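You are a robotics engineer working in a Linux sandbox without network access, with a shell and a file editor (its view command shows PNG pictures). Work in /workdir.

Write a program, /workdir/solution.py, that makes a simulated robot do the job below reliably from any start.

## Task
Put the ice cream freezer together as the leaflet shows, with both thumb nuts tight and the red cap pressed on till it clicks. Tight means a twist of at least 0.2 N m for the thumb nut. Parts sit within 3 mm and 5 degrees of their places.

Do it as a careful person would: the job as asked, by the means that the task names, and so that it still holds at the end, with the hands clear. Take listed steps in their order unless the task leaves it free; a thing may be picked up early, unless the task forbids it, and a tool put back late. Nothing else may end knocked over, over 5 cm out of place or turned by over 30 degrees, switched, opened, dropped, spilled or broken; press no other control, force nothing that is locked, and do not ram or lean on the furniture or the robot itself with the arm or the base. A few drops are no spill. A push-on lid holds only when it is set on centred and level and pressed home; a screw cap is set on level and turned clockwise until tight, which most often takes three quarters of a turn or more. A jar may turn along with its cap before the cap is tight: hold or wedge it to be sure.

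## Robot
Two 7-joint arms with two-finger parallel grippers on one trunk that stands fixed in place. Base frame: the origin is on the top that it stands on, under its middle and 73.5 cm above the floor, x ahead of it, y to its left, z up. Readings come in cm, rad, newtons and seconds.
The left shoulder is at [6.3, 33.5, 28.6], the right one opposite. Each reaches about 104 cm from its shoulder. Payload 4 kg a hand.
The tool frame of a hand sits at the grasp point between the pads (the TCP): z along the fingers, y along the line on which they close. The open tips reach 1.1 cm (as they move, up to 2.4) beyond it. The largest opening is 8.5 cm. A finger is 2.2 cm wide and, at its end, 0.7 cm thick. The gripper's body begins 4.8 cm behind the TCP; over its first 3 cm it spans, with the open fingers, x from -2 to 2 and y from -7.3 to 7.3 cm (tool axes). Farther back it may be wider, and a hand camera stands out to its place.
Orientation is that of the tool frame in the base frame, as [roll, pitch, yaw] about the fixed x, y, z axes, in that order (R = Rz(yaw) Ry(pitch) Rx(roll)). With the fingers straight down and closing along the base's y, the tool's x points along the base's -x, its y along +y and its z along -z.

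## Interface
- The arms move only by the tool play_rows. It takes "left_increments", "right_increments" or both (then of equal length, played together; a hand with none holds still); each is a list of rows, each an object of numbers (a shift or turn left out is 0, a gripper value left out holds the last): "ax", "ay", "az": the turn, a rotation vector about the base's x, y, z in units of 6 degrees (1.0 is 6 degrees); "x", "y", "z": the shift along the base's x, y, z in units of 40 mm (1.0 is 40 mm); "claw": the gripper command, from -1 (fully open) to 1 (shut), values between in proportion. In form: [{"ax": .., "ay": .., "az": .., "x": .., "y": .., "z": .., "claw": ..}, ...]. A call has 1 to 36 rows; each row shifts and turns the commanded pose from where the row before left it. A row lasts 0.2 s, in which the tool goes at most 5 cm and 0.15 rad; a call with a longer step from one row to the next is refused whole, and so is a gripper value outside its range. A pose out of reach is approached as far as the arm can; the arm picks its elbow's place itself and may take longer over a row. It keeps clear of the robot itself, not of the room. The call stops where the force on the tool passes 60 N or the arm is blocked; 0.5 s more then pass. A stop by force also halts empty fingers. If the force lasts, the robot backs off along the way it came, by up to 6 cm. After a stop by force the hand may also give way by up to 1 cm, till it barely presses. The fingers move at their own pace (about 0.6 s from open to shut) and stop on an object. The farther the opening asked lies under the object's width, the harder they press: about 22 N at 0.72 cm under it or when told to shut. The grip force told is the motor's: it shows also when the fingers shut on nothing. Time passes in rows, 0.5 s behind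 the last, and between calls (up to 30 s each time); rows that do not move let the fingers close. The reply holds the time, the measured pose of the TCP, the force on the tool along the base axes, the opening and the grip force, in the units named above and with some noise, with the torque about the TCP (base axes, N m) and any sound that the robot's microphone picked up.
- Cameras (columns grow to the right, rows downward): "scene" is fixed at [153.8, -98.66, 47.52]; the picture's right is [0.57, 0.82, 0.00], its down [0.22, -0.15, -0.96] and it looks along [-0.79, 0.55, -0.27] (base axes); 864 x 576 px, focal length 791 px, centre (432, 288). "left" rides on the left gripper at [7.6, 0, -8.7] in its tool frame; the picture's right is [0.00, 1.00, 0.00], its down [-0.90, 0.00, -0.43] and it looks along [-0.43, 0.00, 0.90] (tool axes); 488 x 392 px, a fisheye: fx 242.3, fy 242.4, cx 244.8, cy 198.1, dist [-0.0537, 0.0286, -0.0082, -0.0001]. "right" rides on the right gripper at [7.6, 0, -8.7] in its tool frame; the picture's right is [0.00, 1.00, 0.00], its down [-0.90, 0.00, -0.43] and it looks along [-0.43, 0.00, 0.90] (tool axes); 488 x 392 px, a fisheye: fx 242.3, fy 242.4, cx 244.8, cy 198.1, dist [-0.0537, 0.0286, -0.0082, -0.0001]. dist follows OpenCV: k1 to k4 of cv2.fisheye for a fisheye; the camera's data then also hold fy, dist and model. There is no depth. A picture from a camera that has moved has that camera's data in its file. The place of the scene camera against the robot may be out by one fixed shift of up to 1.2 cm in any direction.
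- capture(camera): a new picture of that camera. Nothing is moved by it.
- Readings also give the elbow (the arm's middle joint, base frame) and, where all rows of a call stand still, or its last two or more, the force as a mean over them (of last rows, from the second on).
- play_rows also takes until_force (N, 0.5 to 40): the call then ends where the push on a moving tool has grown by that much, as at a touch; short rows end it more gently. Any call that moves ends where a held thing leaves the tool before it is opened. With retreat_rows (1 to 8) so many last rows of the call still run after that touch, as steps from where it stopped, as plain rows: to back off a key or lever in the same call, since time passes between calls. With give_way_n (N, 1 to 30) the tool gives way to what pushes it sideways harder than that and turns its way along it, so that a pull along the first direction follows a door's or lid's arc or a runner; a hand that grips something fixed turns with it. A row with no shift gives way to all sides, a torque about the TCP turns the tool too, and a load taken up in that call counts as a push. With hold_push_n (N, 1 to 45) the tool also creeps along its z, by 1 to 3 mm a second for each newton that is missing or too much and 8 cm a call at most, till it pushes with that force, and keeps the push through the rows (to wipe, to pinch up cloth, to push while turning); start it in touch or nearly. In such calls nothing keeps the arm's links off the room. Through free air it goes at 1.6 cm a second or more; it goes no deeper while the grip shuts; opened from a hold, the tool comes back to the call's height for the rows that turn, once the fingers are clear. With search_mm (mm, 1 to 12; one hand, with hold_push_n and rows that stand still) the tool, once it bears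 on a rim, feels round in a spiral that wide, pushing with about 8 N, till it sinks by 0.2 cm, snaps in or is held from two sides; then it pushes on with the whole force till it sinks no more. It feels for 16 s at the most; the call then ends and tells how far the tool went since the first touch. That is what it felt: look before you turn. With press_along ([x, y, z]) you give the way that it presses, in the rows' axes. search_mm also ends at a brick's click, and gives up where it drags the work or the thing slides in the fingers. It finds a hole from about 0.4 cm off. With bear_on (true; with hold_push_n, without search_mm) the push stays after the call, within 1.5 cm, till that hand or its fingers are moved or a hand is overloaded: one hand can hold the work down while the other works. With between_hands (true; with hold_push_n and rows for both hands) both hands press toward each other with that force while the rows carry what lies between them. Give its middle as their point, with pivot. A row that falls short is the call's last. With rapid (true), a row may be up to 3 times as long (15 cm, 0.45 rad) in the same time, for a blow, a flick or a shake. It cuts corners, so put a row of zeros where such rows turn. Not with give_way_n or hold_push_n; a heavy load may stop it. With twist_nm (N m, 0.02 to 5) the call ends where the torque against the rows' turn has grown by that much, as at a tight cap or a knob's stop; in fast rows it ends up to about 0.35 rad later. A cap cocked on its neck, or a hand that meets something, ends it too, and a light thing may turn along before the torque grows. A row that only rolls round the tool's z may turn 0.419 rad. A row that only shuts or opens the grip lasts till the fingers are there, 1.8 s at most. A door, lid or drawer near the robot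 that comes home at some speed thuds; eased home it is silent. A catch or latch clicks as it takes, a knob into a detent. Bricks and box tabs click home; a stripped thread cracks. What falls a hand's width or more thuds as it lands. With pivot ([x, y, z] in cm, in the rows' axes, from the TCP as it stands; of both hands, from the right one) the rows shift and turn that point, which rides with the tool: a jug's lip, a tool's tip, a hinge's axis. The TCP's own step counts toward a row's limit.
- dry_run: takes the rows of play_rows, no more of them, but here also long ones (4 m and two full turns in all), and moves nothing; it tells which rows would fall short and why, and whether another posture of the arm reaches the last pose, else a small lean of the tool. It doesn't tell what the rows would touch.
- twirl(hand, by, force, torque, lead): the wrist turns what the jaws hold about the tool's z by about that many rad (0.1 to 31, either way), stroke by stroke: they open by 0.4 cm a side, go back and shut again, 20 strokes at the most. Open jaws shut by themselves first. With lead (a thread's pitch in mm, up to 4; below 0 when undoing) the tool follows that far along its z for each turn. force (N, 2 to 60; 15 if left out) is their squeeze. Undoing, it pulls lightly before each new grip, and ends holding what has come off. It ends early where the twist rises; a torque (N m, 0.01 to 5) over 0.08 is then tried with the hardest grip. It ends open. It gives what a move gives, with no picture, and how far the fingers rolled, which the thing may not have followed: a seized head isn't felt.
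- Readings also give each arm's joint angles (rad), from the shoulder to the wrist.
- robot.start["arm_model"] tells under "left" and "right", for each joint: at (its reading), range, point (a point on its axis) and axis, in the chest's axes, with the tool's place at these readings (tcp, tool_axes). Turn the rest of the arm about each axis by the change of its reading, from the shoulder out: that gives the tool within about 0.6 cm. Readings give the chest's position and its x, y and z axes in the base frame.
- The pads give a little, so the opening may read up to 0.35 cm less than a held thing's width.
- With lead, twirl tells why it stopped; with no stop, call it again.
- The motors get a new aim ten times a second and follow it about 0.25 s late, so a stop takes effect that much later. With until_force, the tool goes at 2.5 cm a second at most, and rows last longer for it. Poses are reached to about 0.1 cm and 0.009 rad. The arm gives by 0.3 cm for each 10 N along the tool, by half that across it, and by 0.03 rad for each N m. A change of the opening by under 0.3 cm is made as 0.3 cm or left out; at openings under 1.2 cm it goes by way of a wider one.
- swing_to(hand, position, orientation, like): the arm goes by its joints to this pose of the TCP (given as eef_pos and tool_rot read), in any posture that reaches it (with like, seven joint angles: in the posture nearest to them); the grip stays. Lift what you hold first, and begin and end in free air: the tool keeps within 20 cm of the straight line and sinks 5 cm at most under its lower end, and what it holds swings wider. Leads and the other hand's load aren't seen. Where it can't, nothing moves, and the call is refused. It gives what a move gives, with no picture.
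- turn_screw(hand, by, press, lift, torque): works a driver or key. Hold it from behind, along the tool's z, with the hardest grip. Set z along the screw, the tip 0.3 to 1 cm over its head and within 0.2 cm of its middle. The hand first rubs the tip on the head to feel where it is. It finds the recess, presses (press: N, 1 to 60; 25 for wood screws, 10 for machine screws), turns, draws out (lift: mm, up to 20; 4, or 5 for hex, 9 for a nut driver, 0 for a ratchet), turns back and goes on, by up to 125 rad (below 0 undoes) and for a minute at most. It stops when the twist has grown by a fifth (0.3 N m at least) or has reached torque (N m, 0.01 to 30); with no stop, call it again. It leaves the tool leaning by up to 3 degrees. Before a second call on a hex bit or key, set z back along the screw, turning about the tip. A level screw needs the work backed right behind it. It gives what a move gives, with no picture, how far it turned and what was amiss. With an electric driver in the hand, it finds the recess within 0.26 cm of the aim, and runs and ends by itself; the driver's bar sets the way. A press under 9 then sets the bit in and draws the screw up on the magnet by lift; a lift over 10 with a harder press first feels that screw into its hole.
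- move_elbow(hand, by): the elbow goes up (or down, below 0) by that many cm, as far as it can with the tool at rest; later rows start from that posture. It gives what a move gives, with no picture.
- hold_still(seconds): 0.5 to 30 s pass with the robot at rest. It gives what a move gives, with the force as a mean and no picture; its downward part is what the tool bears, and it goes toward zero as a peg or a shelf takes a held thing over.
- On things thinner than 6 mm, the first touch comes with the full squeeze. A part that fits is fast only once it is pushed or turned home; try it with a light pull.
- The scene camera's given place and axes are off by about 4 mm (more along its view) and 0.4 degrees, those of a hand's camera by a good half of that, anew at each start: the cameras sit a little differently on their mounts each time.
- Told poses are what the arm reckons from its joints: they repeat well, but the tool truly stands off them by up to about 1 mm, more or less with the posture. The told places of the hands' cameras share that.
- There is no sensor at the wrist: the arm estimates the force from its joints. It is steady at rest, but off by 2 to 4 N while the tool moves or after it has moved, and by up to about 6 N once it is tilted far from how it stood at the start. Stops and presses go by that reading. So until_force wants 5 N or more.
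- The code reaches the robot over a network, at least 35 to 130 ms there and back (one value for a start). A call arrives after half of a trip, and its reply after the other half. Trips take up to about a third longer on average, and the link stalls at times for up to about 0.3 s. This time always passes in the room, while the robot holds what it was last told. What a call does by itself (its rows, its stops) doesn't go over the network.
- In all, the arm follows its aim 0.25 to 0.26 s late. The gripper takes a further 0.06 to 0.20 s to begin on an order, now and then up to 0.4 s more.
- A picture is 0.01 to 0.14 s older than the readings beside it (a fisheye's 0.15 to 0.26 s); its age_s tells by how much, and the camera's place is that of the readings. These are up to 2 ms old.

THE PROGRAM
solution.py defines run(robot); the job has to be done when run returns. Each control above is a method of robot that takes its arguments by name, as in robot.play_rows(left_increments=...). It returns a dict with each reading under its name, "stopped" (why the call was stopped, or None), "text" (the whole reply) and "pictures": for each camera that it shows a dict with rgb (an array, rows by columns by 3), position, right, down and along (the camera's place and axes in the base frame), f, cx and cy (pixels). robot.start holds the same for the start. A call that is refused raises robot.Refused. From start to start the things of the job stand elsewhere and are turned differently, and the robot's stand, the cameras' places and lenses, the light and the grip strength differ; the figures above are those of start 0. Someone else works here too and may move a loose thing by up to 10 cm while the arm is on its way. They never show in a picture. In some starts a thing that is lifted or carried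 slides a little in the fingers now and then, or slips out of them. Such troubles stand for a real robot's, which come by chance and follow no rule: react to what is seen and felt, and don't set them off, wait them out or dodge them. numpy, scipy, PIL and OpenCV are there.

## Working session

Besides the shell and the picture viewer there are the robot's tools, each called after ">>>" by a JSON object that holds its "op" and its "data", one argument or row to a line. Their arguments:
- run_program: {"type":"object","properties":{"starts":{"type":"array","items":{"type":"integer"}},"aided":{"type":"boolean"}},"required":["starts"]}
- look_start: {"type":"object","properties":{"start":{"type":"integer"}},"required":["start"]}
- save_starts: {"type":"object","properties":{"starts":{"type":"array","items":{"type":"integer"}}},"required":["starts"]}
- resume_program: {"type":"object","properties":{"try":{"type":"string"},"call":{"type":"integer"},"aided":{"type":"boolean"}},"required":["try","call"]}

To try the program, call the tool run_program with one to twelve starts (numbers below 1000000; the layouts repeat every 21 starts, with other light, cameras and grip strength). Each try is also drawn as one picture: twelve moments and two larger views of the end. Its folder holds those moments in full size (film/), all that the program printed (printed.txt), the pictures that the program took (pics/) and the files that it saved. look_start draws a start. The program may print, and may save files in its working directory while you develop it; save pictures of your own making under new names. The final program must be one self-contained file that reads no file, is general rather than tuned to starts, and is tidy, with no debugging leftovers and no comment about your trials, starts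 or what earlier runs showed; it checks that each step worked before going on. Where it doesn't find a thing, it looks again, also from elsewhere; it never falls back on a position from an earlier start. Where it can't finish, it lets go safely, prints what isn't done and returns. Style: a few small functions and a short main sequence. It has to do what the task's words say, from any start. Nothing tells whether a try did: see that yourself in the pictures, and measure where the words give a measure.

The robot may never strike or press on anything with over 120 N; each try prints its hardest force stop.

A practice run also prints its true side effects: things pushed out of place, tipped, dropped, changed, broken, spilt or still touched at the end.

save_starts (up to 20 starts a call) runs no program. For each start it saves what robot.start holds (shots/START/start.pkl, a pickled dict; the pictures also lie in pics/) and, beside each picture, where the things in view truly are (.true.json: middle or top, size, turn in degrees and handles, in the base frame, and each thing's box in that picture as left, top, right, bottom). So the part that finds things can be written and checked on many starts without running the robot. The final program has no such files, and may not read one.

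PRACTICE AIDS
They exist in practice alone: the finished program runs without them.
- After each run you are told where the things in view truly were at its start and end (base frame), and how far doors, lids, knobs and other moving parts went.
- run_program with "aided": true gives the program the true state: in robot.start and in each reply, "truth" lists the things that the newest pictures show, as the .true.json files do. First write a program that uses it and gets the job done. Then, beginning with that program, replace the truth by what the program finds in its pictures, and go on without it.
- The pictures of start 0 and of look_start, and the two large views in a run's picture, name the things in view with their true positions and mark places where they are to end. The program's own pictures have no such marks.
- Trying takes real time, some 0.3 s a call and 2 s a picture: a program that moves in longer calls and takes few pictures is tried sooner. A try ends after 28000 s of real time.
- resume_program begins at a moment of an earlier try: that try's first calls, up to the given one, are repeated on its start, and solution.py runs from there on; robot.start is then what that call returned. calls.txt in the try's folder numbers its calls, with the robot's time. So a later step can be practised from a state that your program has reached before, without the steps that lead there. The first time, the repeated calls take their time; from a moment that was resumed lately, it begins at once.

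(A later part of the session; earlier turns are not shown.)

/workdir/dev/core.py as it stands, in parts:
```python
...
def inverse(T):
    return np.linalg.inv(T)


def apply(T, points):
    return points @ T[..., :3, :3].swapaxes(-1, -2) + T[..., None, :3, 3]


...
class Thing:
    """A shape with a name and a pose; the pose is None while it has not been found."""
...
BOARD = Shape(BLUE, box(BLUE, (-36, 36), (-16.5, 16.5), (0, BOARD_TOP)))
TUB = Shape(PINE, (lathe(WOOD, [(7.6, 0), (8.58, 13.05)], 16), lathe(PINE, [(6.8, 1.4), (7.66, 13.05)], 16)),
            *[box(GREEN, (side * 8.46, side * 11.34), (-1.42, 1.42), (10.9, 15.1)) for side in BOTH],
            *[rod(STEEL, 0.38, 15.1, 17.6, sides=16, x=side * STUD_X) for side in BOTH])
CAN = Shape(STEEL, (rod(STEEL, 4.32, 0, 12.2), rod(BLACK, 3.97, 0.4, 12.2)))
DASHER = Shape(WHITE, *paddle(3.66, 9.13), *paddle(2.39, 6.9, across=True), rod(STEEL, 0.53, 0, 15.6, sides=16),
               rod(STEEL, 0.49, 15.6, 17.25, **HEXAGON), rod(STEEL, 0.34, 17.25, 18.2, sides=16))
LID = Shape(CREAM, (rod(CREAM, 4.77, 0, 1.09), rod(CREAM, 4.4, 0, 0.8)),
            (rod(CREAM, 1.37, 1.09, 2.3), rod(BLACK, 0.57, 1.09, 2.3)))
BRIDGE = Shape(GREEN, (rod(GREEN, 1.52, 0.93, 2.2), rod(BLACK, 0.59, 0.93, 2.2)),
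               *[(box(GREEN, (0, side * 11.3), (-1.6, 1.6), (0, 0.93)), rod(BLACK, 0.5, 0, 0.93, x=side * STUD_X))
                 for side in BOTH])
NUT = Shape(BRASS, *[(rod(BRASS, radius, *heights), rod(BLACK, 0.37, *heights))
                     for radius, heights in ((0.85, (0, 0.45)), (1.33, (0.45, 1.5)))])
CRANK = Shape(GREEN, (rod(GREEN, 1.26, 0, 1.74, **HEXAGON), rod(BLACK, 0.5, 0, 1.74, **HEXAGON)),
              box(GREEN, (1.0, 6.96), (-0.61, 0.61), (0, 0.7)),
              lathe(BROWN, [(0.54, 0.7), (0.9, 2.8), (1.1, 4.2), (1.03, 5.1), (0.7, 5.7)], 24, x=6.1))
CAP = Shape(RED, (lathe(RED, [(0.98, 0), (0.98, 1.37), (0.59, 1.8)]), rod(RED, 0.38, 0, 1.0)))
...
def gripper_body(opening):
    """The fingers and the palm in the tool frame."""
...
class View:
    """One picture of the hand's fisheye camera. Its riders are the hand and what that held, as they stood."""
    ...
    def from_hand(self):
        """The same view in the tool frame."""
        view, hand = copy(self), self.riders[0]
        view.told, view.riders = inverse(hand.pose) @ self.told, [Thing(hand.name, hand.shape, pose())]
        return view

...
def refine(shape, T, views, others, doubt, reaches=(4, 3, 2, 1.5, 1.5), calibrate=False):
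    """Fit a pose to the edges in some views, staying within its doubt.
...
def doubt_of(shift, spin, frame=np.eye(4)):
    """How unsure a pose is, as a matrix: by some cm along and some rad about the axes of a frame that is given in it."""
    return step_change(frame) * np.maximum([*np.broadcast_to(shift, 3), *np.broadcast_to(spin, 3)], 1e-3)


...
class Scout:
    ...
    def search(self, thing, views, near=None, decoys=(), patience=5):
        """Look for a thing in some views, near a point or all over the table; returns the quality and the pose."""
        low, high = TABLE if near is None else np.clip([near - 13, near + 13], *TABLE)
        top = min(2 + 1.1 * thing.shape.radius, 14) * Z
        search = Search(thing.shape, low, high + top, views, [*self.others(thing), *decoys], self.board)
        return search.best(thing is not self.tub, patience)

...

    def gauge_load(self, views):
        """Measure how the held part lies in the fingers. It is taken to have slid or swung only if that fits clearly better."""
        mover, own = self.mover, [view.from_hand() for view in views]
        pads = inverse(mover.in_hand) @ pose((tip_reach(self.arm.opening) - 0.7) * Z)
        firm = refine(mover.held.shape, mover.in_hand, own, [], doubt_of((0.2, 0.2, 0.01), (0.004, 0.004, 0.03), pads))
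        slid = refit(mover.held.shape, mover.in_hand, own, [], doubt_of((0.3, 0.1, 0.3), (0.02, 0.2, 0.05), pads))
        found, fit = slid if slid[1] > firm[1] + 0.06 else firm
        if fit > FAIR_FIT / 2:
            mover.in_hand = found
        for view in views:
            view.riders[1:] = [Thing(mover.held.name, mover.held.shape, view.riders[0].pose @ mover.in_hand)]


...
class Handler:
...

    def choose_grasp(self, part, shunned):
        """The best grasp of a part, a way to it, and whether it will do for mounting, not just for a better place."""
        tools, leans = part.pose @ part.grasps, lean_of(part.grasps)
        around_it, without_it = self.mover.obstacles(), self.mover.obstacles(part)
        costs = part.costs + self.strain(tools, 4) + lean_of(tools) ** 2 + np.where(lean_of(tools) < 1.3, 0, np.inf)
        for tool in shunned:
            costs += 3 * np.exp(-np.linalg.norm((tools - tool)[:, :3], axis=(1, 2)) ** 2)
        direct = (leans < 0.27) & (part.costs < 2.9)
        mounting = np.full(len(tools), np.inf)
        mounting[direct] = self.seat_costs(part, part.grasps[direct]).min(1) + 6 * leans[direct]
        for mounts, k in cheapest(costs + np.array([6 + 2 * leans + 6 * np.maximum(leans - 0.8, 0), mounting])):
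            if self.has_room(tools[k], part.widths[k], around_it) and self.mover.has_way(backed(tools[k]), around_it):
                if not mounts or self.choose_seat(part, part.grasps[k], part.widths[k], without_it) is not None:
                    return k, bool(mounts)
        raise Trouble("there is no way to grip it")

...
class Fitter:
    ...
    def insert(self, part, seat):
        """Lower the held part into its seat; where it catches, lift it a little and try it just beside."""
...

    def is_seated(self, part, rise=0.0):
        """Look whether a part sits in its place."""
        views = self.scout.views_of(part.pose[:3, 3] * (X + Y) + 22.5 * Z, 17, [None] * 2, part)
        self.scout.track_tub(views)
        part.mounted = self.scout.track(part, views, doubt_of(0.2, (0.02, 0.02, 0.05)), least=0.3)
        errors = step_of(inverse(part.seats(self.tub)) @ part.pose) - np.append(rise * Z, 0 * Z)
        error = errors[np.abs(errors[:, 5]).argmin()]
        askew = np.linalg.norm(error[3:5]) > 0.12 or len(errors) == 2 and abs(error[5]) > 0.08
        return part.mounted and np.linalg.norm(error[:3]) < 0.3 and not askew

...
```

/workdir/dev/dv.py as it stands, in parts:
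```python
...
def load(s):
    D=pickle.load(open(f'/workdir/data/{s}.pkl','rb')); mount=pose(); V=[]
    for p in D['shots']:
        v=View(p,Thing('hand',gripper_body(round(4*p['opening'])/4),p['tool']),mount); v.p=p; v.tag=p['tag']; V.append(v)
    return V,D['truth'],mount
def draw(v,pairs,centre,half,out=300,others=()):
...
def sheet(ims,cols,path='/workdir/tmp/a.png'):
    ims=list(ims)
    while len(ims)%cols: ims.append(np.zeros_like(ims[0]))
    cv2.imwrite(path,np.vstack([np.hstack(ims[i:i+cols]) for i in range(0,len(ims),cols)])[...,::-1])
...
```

View /workdir/runs/030_start7/film.png

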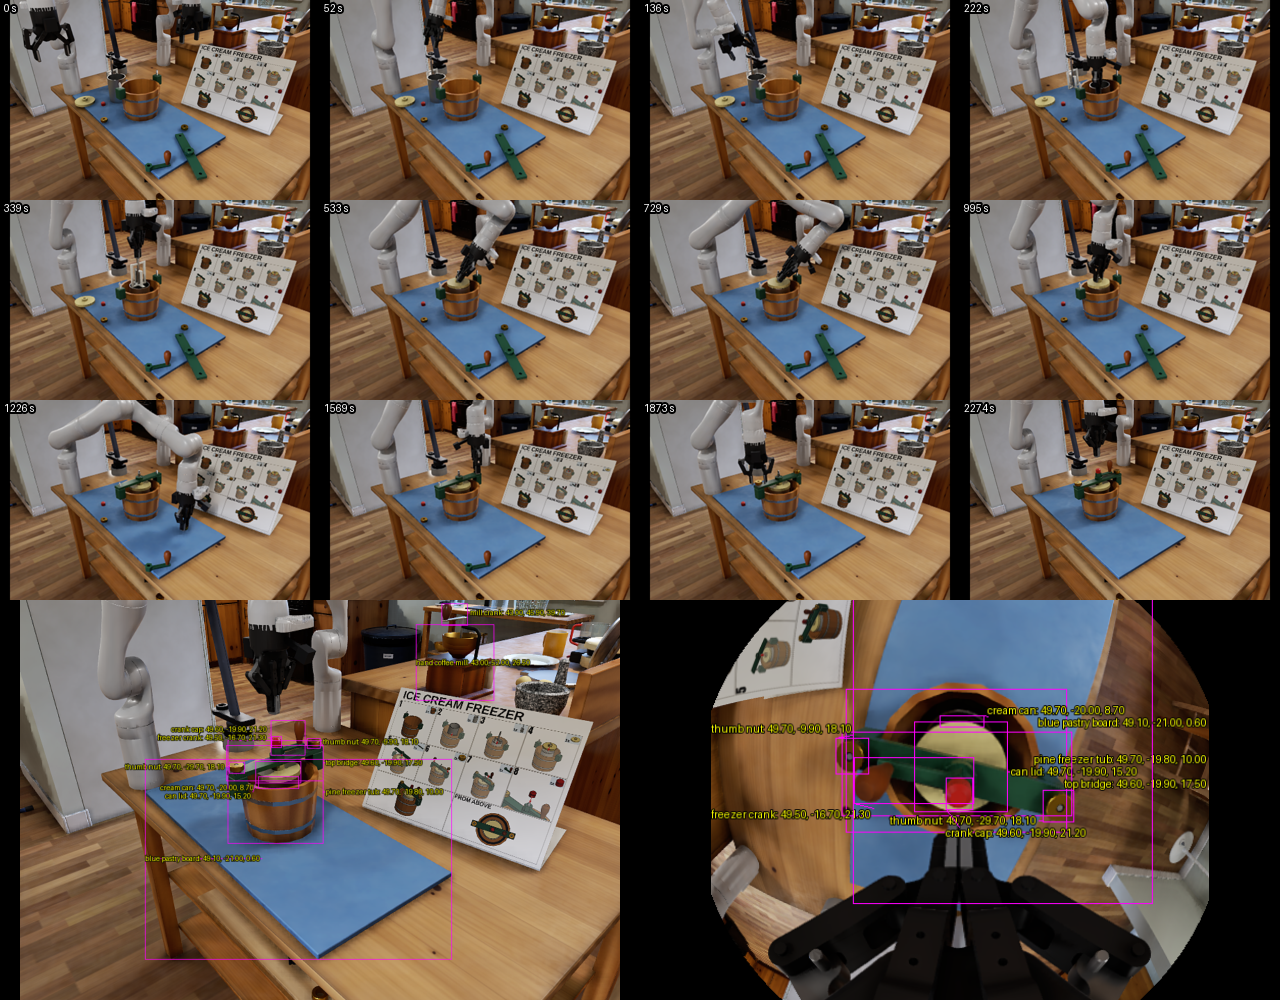

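```bash
cd /workdir; cat > tools/sum.py <<'E'
import sys,re,glob
"""sum.py RUN [from_call [to_call]] : condensed log"""
for d in sorted(glob.glob(f'/workdir/runs/{sys.argv[1]}')):
    lo=int(sys.argv[2]) if len(sys.argv)>2 else 0; hi=int(sys.argv[3]) if len(sys.argv)>3 else 1e9
    print('==',d.split('/')[-1]); pecks=None
    for l in open(d+'/log.txt'):
        m=re.match(r'\[ *([\d.]+) +(\d+) #(\d+)\] +(.*)',l)
        if not m or not lo<=int(m[3])<=hi: continue
        t,n,x=float(m[1]),m[3],m[4]
        if pecks is not None and not x.startswith(('lower','gauge_load','~')): print('      pecks:',' '.join(pecks)); pecks=None
        if x.startswith('> insert'): pecks=[]; continue
        if pecks is not None:
            if x.startswith('lower'): pecks.append(re.search(r'part at \[(.*)\]',x)[1].split()[2][:4] if 'part at' in x else '-')
            if x.startswith('~'): pecks.append(x[:70])
            continue
        x=re.sub(r' +',' ',x).replace('[ ','[').replace(' ]',']').replace('np.int64','')
        if x.startswith('> mount') or x.startswith(('!','~','> tighten','> set_down','> recover','choose_grasp','is_seated','end')): print(f'{t:.0f}s #{n}',x[:150])
        elif x.startswith('search') and 'locate' and float(x.split()[2])<0.5 and t>60: print(f'   #{n}',x[:170])
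        elif x.startswith('track False'): print(f'   #{n}',x[:170])
E
python tools/sum.py 030_start7; python tools/sum.py 030_start13; python tools/sum.py 030_start9; python tools/sum.py 030_start1 | head -20
```

```text
== 030_start7
91s #50 > mount can
145s #61 choose_grasp ((432), True) cost 0.0 lean 0 tool tilt 0 q [0.4 0.3 0. 2.1 -0. 0.7 1.1]
      pecks: 2.62
233s #100 is_seated True off seat [-0.01 -0.12 0.12] off tub [-0.01 -0.08]
233s #100 > mount dasher
250s #111 choose_grasp ((1440), True) cost 0.0 lean 0 tool tilt 0 q [1. 0. 0. 2.4 -0. 0.7 -0.3]
      pecks: 14.8 14.8 14.8 14.8 14.9 14.3 3.19
372s #193 is_seated True off seat [-0.1 -0.19 -0.19] off tub [-0.18 -0.33]
372s #193 > mount lid
408s #206 choose_grasp ((430), True) cost 1.2 lean 15 tool tilt 15 q [-0. 0.5 -0. 2.4 0.1 0.5 0.]
      pecks: 17.6 17.6 17.7 17.7 17.7 14.4 14.4 14.6 14.5 14.7 14.8 14.7 14.7 14.7 14.8 14.8 14.8 14.8 14.7 14.8 14.8 14.6 14.7 14.8 14.8 14.8 14.7 14.8 14.7 14.8 14.8 14.7 14.7 14.8 14.0
744s #513 is_seated False off seat [0.23 0.17 0.12] off tub [-0.04 -0.22]
744s #513 choose_grasp ((144), True) cost 0.0 lean 0 tool tilt 1 q [0.3 0.5 0. 1.7 0. 1. -0.]
      pecks: 17.7 17.7 17.7 17.7 17.7 17.7 17.7 17.7 17.7 17.7 17.7 14.8 14.8 14.8 14.8 14.8 14.7 14.8 14.8 14.8 14.8 14.4 14.8 14.8 14.7 14.8 14.8 14.9 14.8 14.0
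1026s #776 is_seated True off seat [0.11 -0.01 0.14] off tub [-0.12 -0.2]
1026s #776 > mount bridge
1050s #787 choose_grasp ((3), True) cost 0.0 lean 15 tool tilt 15 q [0.2 1.3 0. 0.5 0.2 1.2 -0.7]
      pecks: 18.4 18.4 18.4 18.4 18.7 18.4 18.6 18.4 16.3
1179s #885 is_seated True off seat [-0.06 -0.12 -0.] off tub [-0.04 -0.07]
1179s #885 > mount first thumb nut
1213s #898 choose_grasp ((1080), True) cost 0.0 lean 0 tool tilt 1 q [0.3 1.2 0. 0.7 0. 1.2 0.]
      pecks: 19.0 19.0 19.0 19.0 19.0 19.0 19.0 19.0 18.3
1327s #995 is_seated True off seat [0.01 -0.03 0.08] off tub [-0.34 9.92]
1327s #995 > tighten first thumb nut
1346s #1007 ~ twirl ['fingers rolled: 16.232', 'strokes: 6'] 
1410s #1008 ~ twirl ['fingers rolled: 12.008', 'strokes: 5'] 
1482s #1018 is_seated True off seat [-0.12 -0.02 -0.47] off tub [-0.47 9.92]
1505s #1032 ~ twirl ['fingers rolled: 9.285', 'strokes: 5'] the twist at the wrist rose to the torque asked for
1549s #1033 ~ twirl ['fingers rolled: 0.401', 'strokes: 1'] 
1555s #1034 ~ twirl ['fingers rolled: 0.017', 'strokes: 2'] the twist at the wrist rose to the torque asked for
1581s #1044 is_seated True off seat [0.05 -0.01 -0.63] off tub [-0.23 9.93]
1581s #1044 > mount second thumb nut
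1615s #1057 choose_grasp ((1080), True) cost 0.0 lean 0 tool tilt 2 q [-0.1 0.6 -0. 2. 0. 0.5 -0.]
      pecks: 19.1 19.1 19.1 19.1 19.1 18.4 18.5 18.5 18.6 18.7 18.6 18.6 18.5 18.3
1787s #1196 is_seated True off seat [-0.09 0.07 0.05] off tub [0.22 -9.78]
1787s #1196 > tighten second thumb nut
1808s #1208 ~ twirl ['fingers rolled: 16.232', 'strokes: 6'] 
1873s #1209 ~ twirl ['fingers rolled: 12.008', 'strokes: 5'] 
1949s #1221 is_seated False off seat [-0.08 0.05 -0.51] off tub [0.04 -9.81]
1973s #1235 ~ twirl ['fingers rolled: 9.285', 'strokes: 5'] the twist at the wrist rose to the torque asked for
2018s #1236 ~ twirl ['fingers rolled: 0.401', 'strokes: 1'] 
2024s #1237 ~ twirl ['fingers rolled: 0.017', 'strokes: 2'] the twist at the wrist rose to the torque asked for
2048s #1247 is_seated True off seat [-0.05 0.04 -0.59] off tub [-0.01 -9.82]
2048s #1247 > mount crank
2069s #1258 choose_grasp ((76), True) cost 1.2 lean 15 tool tilt 15 q [-0.2 1.3 -0. 0.4 -0.3 1.4 1.4]
      pecks: 19.8 19.1 18.7
2151s #1308 is_seated True off seat [0.1 0.07 -0.15] off tub [0.01 0.12]
2151s #1308 > mount red cap
2190s #1321 choose_grasp ((1008), True) cost 0.0 lean 0 tool tilt 1 q [0.2 0.5 0. 2.4 0.1 0.2 0.1]
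   #1342 track False fit 0.39/21 p195 dasher [49.67 -19.77 11.93] tilt 1.6 yaw -89.7 | err [-0.03 0.03 -0.17] true tilt 1 yaw -87.0
      pecks: 20.2
2251s #1356 is_seated True off seat [0. -0.01 -0.06] off tub [-0.09 0.04]
2269s #1368 ~ play_rows ['heard: snap'] stopped in row 15 (right hand): the force on the tool changed by as much as was asked; the commanded pose now 
2274s #1369 end
== 030_start13
96s #54 > mount can
145s #63 choose_grasp ((576), True) cost 0.0 lean 0 tool tilt 0 q [0.2 0.3 0. 2.1 -0. 0.7 0.6]
      pecks: 2.57
221s #100 is_seated True off seat [0.1 -0.02 0.] off tub [0.1 -0.02]
221s #100 > mount dasher
238s #113 choose_grasp ((720), True) cost 0.0 lean 0 tool tilt 0 q [0.8 0.3 0. 2.1 -0. 0.8 0.7]
      pecks: 3.21
320s #151 is_seated False off seat [0.04 -0.06 0.36] off tub [0.12 -0.13]
320s #151 choose_grasp ((936), True) cost 0.0 lean 0 tool tilt 0 q [0.2 0.6 0. 1.5 -0. 1. -0.]
337s #161 > set_down
382s #168 ~ play_rows ['heard: thud'] 
439s #197 > recover
   #212 search q 0.34 fit 0.39/76 p38-40 dasher [36.43 -21.71 3.38] tilt 102.3 yaw 17.3 | err [-0.17 1.29 0.18] true tilt 100 yaw -164.0
504s #225 > recover
540s #240 choose_grasp ((1460), False) cost 2.4 lean 90 tool tilt 11 q [0. 0.5 0. 2.4 -0.7 0.3 -0.7]
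572s #252 > set_down
633s #273 choose_grasp ((1584), True) cost 0.0 lean 0 tool tilt 0 q [0.6 0.2 0. 2.3 -0. 0.7 0.7]
      pecks: 2.91
712s #310 is_seated True off seat [0.15 -0.05 0.23] off tub [0.24 -0.13]
712s #310 > mount lid
749s #323 choose_grasp ((1510), True) cost 1.2 lean 15 tool tilt 15 q [-0. 0.5 -0. 2.5 0. 0.5 0.]
      pecks: 20.3 20.4 19.4 19.4 17.7 17.7 17.7 17.7 14.0
870s #420 is_seated True off seat [-0.09 -0.14 0.09] off tub [0.19 -0.06]
870s #420 > mount bridge
902s #435 choose_grasp ((3), True) cost 0.0 lean 15 tool tilt 15 q [0.4 1.3 0. 0.5 0.3 1.3 -1.6]
935s #446 ! pick it slipped out of the fingers
935s #446 > recover
960s #459 choose_grasp ((69), True) cost 0.0 lean 15 tool tilt 15 q [0.4 1.3 0. 0.5 0.3 1.3 1.6]
      pecks: 18.9 18.7 16.4
1052s #513 is_seated True off seat [0.09 -0.06 0.] off tub [0.07 -0.07]
1052s #513 > mount first thumb nut
1100s #528 choose_grasp ((792), True) cost 0.0 lean 0 tool tilt 5 q [-0.1 0.7 -0. 1.9 -0.1 0.5 0.5]
      pecks: 19.1 19.1 19.1 19.1 19.1 18.5 18.5 18.5 18.5 19.1 19.1 18.5 18.5 18.5 18.5 18.5 18.5 19.0 19.0 18.9 19.0 19.0 18.4 18.5 18.5 18.5 18.5 18.5 18.5 18.5 19.1 19.1 19. 19.1 19.1 19.1
1404s #833 ! insert it would not go into its place
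1404s #833 > recover
1406s #834 > set_down
1454s #851 choose_grasp ((72), True) cost 0.0 lean 0 tool tilt 6 q [0.3 1. 0. 1. 0. 1. 0.1]
      pecks: 19.2 19.2 19.2 19.5 19.3 19.2 19.2 19.2 18.6 18.6 18.5 18.6 18.6 18.6 18.6 18.6 18.6 18.6 18.6 19.1 19.3 19.3 19.2 19.2 19.2 19.3 19.3 18.5 18.5 18.6 19.1 19.1 19.1 19.0 19.1 19.1 19.1 19.1 19.0
1792s #1182 ! insert it would not go into its place
1792s #1182 > recover
1794s #1183 > set_down
1858s #1202 choose_grasp ((1440), True) cost 0.0 lean 0 tool tilt 5 q [0.3 1.1 0. 1. 0. 1. -1.6]
      pecks: 18.5 18.5 18.5 18.5 18.5 18.5 18.5 18.5 18.5 18.5 18.5 18.5 18.5 18.5 18.5 18.5 18.5 18.6 18.5 18.6 18.6 18.5 19. 19.0 19.0 19.0 19.0 19.0 19.0 19.0 19.0
2138s #1468 ! insert it would not go into its place
2138s #1468 > recover
2140s #1469 > set_down
2193s #1488 choose_grasp ((72), True) cost 0.0 lean 0 tool tilt 1 q [0.8 0.5 0. 2.3 0.1 0.3 0.]
      pecks: 18.4 18.4 18.5 18.5 18.6 18.6 18.6 18.6 18.7 18.6 18.6 18.6 18.7 18.7 18.7 18.6 18.7 18.7 18.8 18.8 18.6 ~ play_rows [] stopped in row 1 (right hand): the held thing left the 
2409s #1683 ! insert it slipped out of the fingers
2409s #1683 > recover
   #1706 search q 0.21 fit 0.45/76 p242-244 first thumb nut [52.44 -27.78 2.62] tilt 142.9 yaw 109.5 | err [7.44 -4.38 -16.28] true tilt 0 yaw -84.0
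   #1719 search q 0.22 fit 0.54/76 p245-247 first thumb nut [58.19 -29.52 2.26] tilt 64.3 yaw 54.9 | err [-13.71 7.38 0.26] true tilt 0 yaw 178.0
2499s #1719 ! locate there is no free way for the arm
2499s #1719 > recover
2509s #1721 ! locate there is no free way for the arm
2509s #1721 > recover
2516s #1723 ! locate there is no free way for the arm
2516s #1723 > recover
2522s #1725 ! locate there is no free way for the arm
2522s #1725 > recover
2529s #1727 ! mount the first thumb nut could not be put on
2529s #1727 end
== 030_start9
85s #52 > mount can
   #63 search q 0.38 fit 0.44/76 p12-14 can [25.66 -21.19 7.34] tilt 0.2 yaw -179.1 | err [-0.04 -0.09 0.04] true tilt 0 yaw 1.0
168s #76 choose_grasp ((1008), True) cost 0.0 lean 0 tool tilt 0 q [0.5 0.2 0. 2.3 -0. 0.6 1.3]
      pecks: 2.67
254s #117 is_seated True off seat [0.05 0.11 0.06] off tub [0.06 0.09]
254s #117 > mount dasher
269s #128 choose_grasp ((1080), True) cost 0.0 lean 0 tool tilt 0 q [0.8 0.3 0. 2.1 -0. 0.8 -0.5]
286s #139 ~ play_rows ['heard: thud'] stopped in row 10 (right hand): the held thing left the tool; the commanded pose is now the measured one
289s #139 ! sight it slipped out of the fingers
289s #139 > recover
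311s #152 choose_grasp ((720), True) cost 0.0 lean 0 tool tilt 0 q [0.8 0.3 0. 2.1 -0. 0.8 1.3]
      pecks: 3.02
386s #189 is_seated False off seat [0.04 -0.24 -0.89] off tub [0.11 -0.19]
386s #189 choose_grasp ((72), True) cost 0.0 lean 0 tool tilt 1 q [0.3 0.5 0. 1.6 0. 1. -0.1]
      pecks: 8.99 8.61 3.66 4.77 2.35
   #261 track False fit 0.07/21 p47 dasher [51.12 -17.1 11.45] tilt 0.2 yaw 179.9 | err [11.22 9.4 2.65] true tilt 145 yaw -81.0
519s #261 is_seated False off seat [-0.1 -0.06 -0.65] off tub [-0.08 0.]
   #276 search q 0.36 fit 0.38/76 p48-50 dasher [39.8 -26.54 9.25] tilt 143.4 yaw 98.8 | err [-0.1 -0.04 0.45] true tilt 145 yaw -81.0
568s #285 choose_grasp ((90), False) cost 0.0 lean 90 tool tilt 62 q [-0.7 1. -0. 2.1 -1. 1.1 -0.4]
605s #299 > set_down
608s #300 ! set_down swing_to was refused: it found no way there; nothing moved
608s #300 > recover
609s #301 > set_down
610s #302 ! set_down swing_to was refused: it found no way there; nothing moved
610s #302 ! recover swing_to was refused: it found no way there; nothing moved
610s #302 ! mount swing_to was refused: it found no way there; nothing moved
610s #302 end
== 030_start1
93s #56 > mount can
151s #69 choose_grasp ((288), True) cost 0.0 lean 0 tool tilt 0 q [0.7 0.4 0. 2.1 -0. 0.7 0.9]
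168s #81 ~ swing_to ['heard: thud'] stopped (right hand): the held thing left the tool; the commanded pose is now the measured one
170s #81 ! sight it slipped out of the fingers
170s #81 > recover
   #96 search q 0.18 fit 0.19/76 p17-19 can [47.96 -19.46 8.77] tilt 38.6 yaw -91.1 | err [-0.14 -2.86 0.07] true tilt 0 yaw 54.0
   #128 search q 0.20 fit 0.36/21 p20-27 can [-14.88 -36.44 9.06] tilt 135.9 yaw 61.2 | err [-62.98 -19.84 0.36] true tilt 0 yaw 54.0
   #141 search q 0.04 fit 0.27/76 p28-30 can [-2.07 -33.58 7.69] tilt 146.3 yaw -87.7 | err [-50.17 -16.98 -1.01] true tilt 0 yaw 54.0
   #175 search q 0.14 fit 0.23/21 p31-38 can [-14.54 -2.77 5.09] tilt 11.5 yaw 19.8 | err [-62.64 13.83 -3.61] true tilt 0 yaw 54.0
339s #176 ! locate swing_to was refused: it found no way there; nothing moved
339s #176 > recover
344s #179 ! locate swing_to was refused: it found no way there; nothing moved
344s #179 > recover
348s #182 ! locate swing_to was refused: it found no way there; nothing moved
348s #182 > recover
351s #185 ! locate swing_to was refused: it found no way there; nothing moved
351s #185 > recover
354s #188 ! locate swing_to was refused: it found no way there; nothing moved
354s #188 > recover
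```

```bash
cd /workdir; awk -F'#' '{split($2,a,"]"); if (a[1]>=880 && a[1]<=995) print}' runs/030_start7/log.txt | sed -E 's/ +/ /g; s/first thumb //; s/yaw [-0-9.]+//g' | cut -c1-190 | head -36; echo; awk -F'#' '{split($2,a,"]"); if (a[1]>=1490 && a[1]<=1530) print}' runs/030_start13/log.txt | sed -E 's/ +/ /g; s/first thumb //; s/yaw [-0-9.]+//g' | cut -c1-190 | head -16
```

```text
[1178.6 1158 #885] track True fit 0.81/1 p130 tub [ 49.76 -19.6 10. ] tilt 0.2  | err [-0.14 -0.1 -0. ] true tilt 0 
[1178.6 1158 #885] track True fit 0.64/1 p130 bridge [ 49.73 -19.71 17.49] tilt 1.4  | err [-0.07 -0.11 -0.01] true tilt 0 
[1178.6 1158 #885] is_seated True off seat [-0.06 -0.12 -0. ] off tub [-0.04 -0.07]
[1178.6 1158 #885] > mount nut
[1178.6 1158 #885] > locate nut
[1212.8 1174 #898] search q 0.63 fit 0.63/16 p131-133 nut [ 72. -14.69 1.96] tilt 1.3  | err [-0. -0.09 -0.04] true tilt 0 
[1212.8 1174 #898] choose_grasp (np.int64(1080), True) cost 0.0 lean 0 tool tilt 1 q [0.3 1.2 0. 0.7 0. 1.2 0. ]
[1212.8 1174 #898] > pick nut
[1218.2 1176 #902] track True fit 0.59/1 p134 nut [ 71.99 -14.66 1.96] tilt 1.3  | err [-0.01 -0.06 -0.04] true tilt 0 
[1223.8 1177 #904] lower touched False short [-0. 0.02 0.02] F [-0.8 -0.9 0.3]
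[1228.5 1182 #908] gauge_load firm 0.55 slid 0.69 p135 in hand [ 0.28 -0.01 2.62] z [-0.9 0.1] nut [ 72.14 -14.64 5.17] tilt 1.6  | err [ 0.14 -0.04 0.27] true tilt 0 
[1228.5 1182 #908] pick opening 2.58
[1228.5 1182 #908] > sight nut
[1240.5 1192 #917] gauge_load firm 0.60 slid 0.61 p137 in hand [ 0.28 -0.02 2.61] z [-0.85 0.11] nut [47.19 -6.55 23.26] tilt 0.3  | err [0.09 0.05 0.26] true tilt 1 
[1240.5 1192 #917] track True fit 0.70/1 p137 tub [ 49.78 -19.67 10. ] tilt 0.2  | err [-0.12 -0.17 -0. ] true tilt 0 
[1240.5 1192 #917] track True fit 0.52/21 p137 tub [ 49.8 -19.67 10. ] tilt 0.2  | err [-0.1 -0.17 -0. ] true tilt 0 
[1242.1 1193 #918] > insert nut
[1252.7 1199 #923] lower touched True short [-0.07 -0.04 1.42] F [ 0. -0.6 1.7] part at [49.36 -9.8 19.02]
[1254.8 1201 #926] gauge_load firm 0.54 slid 0.55 p138 in hand [ 0.29 -0.02 2.61] z [-0.84 0.11] nut [49.26 -9.91 20.29] tilt 0.3  | err [ 0.06 -0.01 0.19] true tilt 1 
[1261.0 1205 #931] lower touched True short [ 0.04 -0.06 1.42] F [-1.6 -0.3 1.5] part at [49.45 -9.87 19.02]
[1262.9 1208 #934] gauge_load firm 0.52 slid 0.56 p139 in hand [ 0.29 -0.02 2.61] z [-0.81 0.14] nut [49.33 -9.99 20.29] tilt 0.3  | err [0.13 0.01 0.29] true tilt 1 
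[1269.0 1212 #939] lower touched True short [0.01 0.04 1.42] F [-1.5 -1. 0.7] part at [49.39 -9.65 19.02]
[1271.0 1214 #942] gauge_load firm 0.55 slid 0.57 p140 in hand [ 0.29 -0.02 2.61] z [-0.78 0.14] nut [49.3 -9.74 20.27] tilt 0.5  | err [0.1 0.06 0.27] true tilt 1 
[1276.9 1217 #947] lower touched True short [ 0.02 -0.06 1.44] F [-0.4 0.6 1.2] part at [49.56 -9.85 19.04]
[1278.9 1219 #950] gauge_load firm 0.54 slid 0.55 p141 in hand [ 0.28 -0.01 2.61] z [-0.75 0.14] nut [49.42 -9.97 20.31] tilt 0.5  | err [0.12 0.03 0.31] true tilt 1 
[1284.9 1223 #955] lower touched True short [-0.02 0.01 1.42] F [-1.7 -0.7 0.4] part at [49.28 -9.82 19.02]
[1286.9 1225 #958] gauge_load firm 0.53 slid 0.57 p142 in hand [ 0.3 -0.02 2.61] z [-0.7 0.15] nut [49.19 -9.92 20.29] tilt 0.5  | err [ 0.09 -0.02 0.29] true tilt 1 
[1292.8 1229 #963] lower touched True short [-0.06 0.05 1.44] F [-1. -0.2 1.4] part at [49.43 -9.6 19.04]
[1294.8 1231 #966] gauge_load firm 0.54 slid 0.56 p143 in hand [ 0.29 -0.01 2.61] z [-0.67 0.17] nut [49.35 -9.71 20.29] tilt 0.2  | err [ 0.15 -0.01 0.29] true tilt 1 
[1300.8 1236 #971] lower touched True short [ 0.02 -0.03 1.41] F [-0.9 0.2 0.8] part at [49.47 -9.91 19.01]
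[1302.7 1238 #974] gauge_load firm 0.49 slid 0.54 p144 in hand [ 0.28 -0.01 2.61] z [-0.68 0.17] nut [ 49.37 -10.03 20.3 ] tilt 0.2  | err [ 0.17 -0.03 0.2 ] true tilt 1 
[1308.6 1242 #979] lower touched True short [0.02 0.02 1.41] F [-1. -0.6 0.3] part at [49.3 -9.68 19.01]
[1310.6 1244 #982] gauge_load firm 0.57 slid 0.59 p145 in hand [ 0.29 -0.02 2.6 ] z [-0.65 0.18] nut [49.22 -9.75 20.32] tilt 0.3  | err [0.12 0.05 0.22] true tilt 1 
[1317.7 1249 #987] lower touched True short [0.07 0.11 0.76] F [0.7 0.4 1.1] part at [49.68 -9.59 18.36]
[1327.0 1254 #995] track True fit 0.75/1 p147 tub [ 49.76 -19.69 10. ] tilt 0.2  | err [-0.14 -0.09 -0. ] true tilt 0 
[1327.0 1254 #995] track True fit 0.53/21 p147 nut [49.41 -9.81 18.93] tilt 0.6  | err [-0.09 -0.11 0.03] true tilt 0 

[2211.1 1863 #1494] track True fit 0.52/21 p217 nut [ 27.9 -11.95 1.98] tilt 1.1  | err [ 0.1 -0.05 -0.02] true tilt 0 
[2216.6 1865 #1496] lower touched False short [-0.03 0.02 0. ] F [-1.6 1. 1.1]
[2221.1 1869 #1500] gauge_load firm 0.48 slid 0.63 p218 in hand [ 0. -0.05 2.63] z [2.17 0.38] nut [ 28.03 -11.99 5.19] tilt 2.0  | err [0.13 0.01 0.29] true tilt 0 
[2221.1 1869 #1500] pick opening 2.75
[2221.1 1869 #1500] > sight nut
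[2232.7 1877 #1509] gauge_load firm 0.73 slid 0.76 p220 in hand [-0. -0.06 2.63] z [2.17 0.38] nut [ 44.25 -20.19 23.2 ] tilt 0.4  | err [ 0.15 -0.09 0.3 ] true tilt 2 
[2232.7 1877 #1509] track True fit 0.57/1 p220 tub [ 54.76 -24.2 10. ] tilt 0.1  | err [ 0.06 -0. -0. ] true tilt 0 
[2232.7 1877 #1509] track True fit 0.58/1 p220 tub [ 54.79 -24.2 10. ] tilt 0.1  | err [ 0.09 -0. -0. ] true tilt 0 
[2233.9 1877 #1510] > insert nut
[2245.3 1885 #1515] lower touched True short [-0.01 0.03 0.84] F [-2.4 1.2 2.4] part at [ 44.87 -23.64 18.44]
[2247.2 1888 #1518] gauge_load firm 0.59 slid 0.61 p221 in hand [ 0.01 -0.07 2.63] z [2.22 0.36] nut [ 44.94 -23.78 19.65] tilt 0.2  | err [ 0.14 -0.08 0.25] true tilt 1 
[2252.8 1892 #1523] lower touched True short [-0.03 -0.01 0.85] F [0.2 1.5 1.7] part at [ 44.82 -23.71 18.45]
[2254.8 1895 #1526] gauge_load firm 0.55 slid 0.58 p222 in hand [-0. -0.08 2.63] z [2.24 0.34] nut [ 44.92 -23.84 19.41] tilt 0.3  | err [ 0.22 -0.04 0.31] true tilt 1 
```

```bash
cd /workdir; cat >> dev/dv.py <<'E'
NAMES={'tub':'pine','can':'cream can','dasher':'dasher','lid':'can lid','bridge':'top bridge','crank':'freezer crank','red cap':'crank cap','board':'blue'}
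SHAPE={'tub':TUB,'can':CAN,'dasher':DASHER,'lid':LID,'bridge':BRIDGE,'crank':CRANK,'red cap':CAP,'board':BOARD,'first thumb nut':NUT,'second thumb nut':NUT}
_T={}
def trace(run):
    if run not in _T: _T[run]=pickle.load(open(f'/workdir/runs/{run}/trace.pkl','rb'))
    return _T[run]
def tview(run,i,mount=None):
    e=trace(run)[i]; p=dict(e['pic'],rgb=cv2.imdecode(e['jpg'],1)); riders=[Thing('hand',gripper_body(round(4*e['opening'])/4),e['tool'])]
    if e['held']: riders.append(Thing(e['held'],SHAPE[e['held']],e['tool']@e['in_hand']))
    v=View(p,riders,trace(run)[-1]['mount'] if mount is None else mount); v.p=p; v.e=e; return v
def true_of(e,name,near):
    ts=[t for t in e['truth'] if t['name'].startswith(NAMES.get(name,'thumb'))]
    return min(ts,key=lambda t:np.linalg.norm(np.subtract(near,t['centre']))) if ts else None
E
cat > tools/t5.py <<'E'
import sys; sys.path.insert(0,'/workdir/dev')
from dv import *
ims=[]
for run,i in (('030_start7',135),('030_start7',138),('030_start13',218),('030_start13',220)):
    v=tview(run,i); e=v.e; H=trace(run)[135 if run[-1]=='7' else 218]['in_hand']; o=v.from_hand()
    T,q=refine(NUT,H,[o],[],doubt_of((0.2,0.2,0.01),(0.004,0.004,0.03),inverse(H))); print(H[:3,3],T[:3,3],q)
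    ims.append(draw(o,[(NUT,T)],apply(T,NUT.middle[None])[0],40,480))
for i in (195,194,43,129):
    v=tview('030_start7',i); e=v.e; name=e['held'] or 'bridge'
    T=e['tool']@e['in_hand'] if e['held'] else e['things']['bridge']; ims.append(cv2.resize(v.p['rgb'][:392,48:440],(480,480),interpolation=cv2.INTER_CUBIC))
sheet(ims,4)
E
python tools/t5.py
```

```text
[-0.01  0.03  2.85] [0.09 0.   2.85] 0.5462282777266338
[-0.01  0.03  2.85] [0.07 0.   2.85] 0.4007987872466424
[-0.01  0.02  2.86] [-0.1  -0.04  2.86] 0.4819366028328699
[-0.01  0.02  2.86] [-0.1  -0.03  2.86] 0.5295090826809955
```

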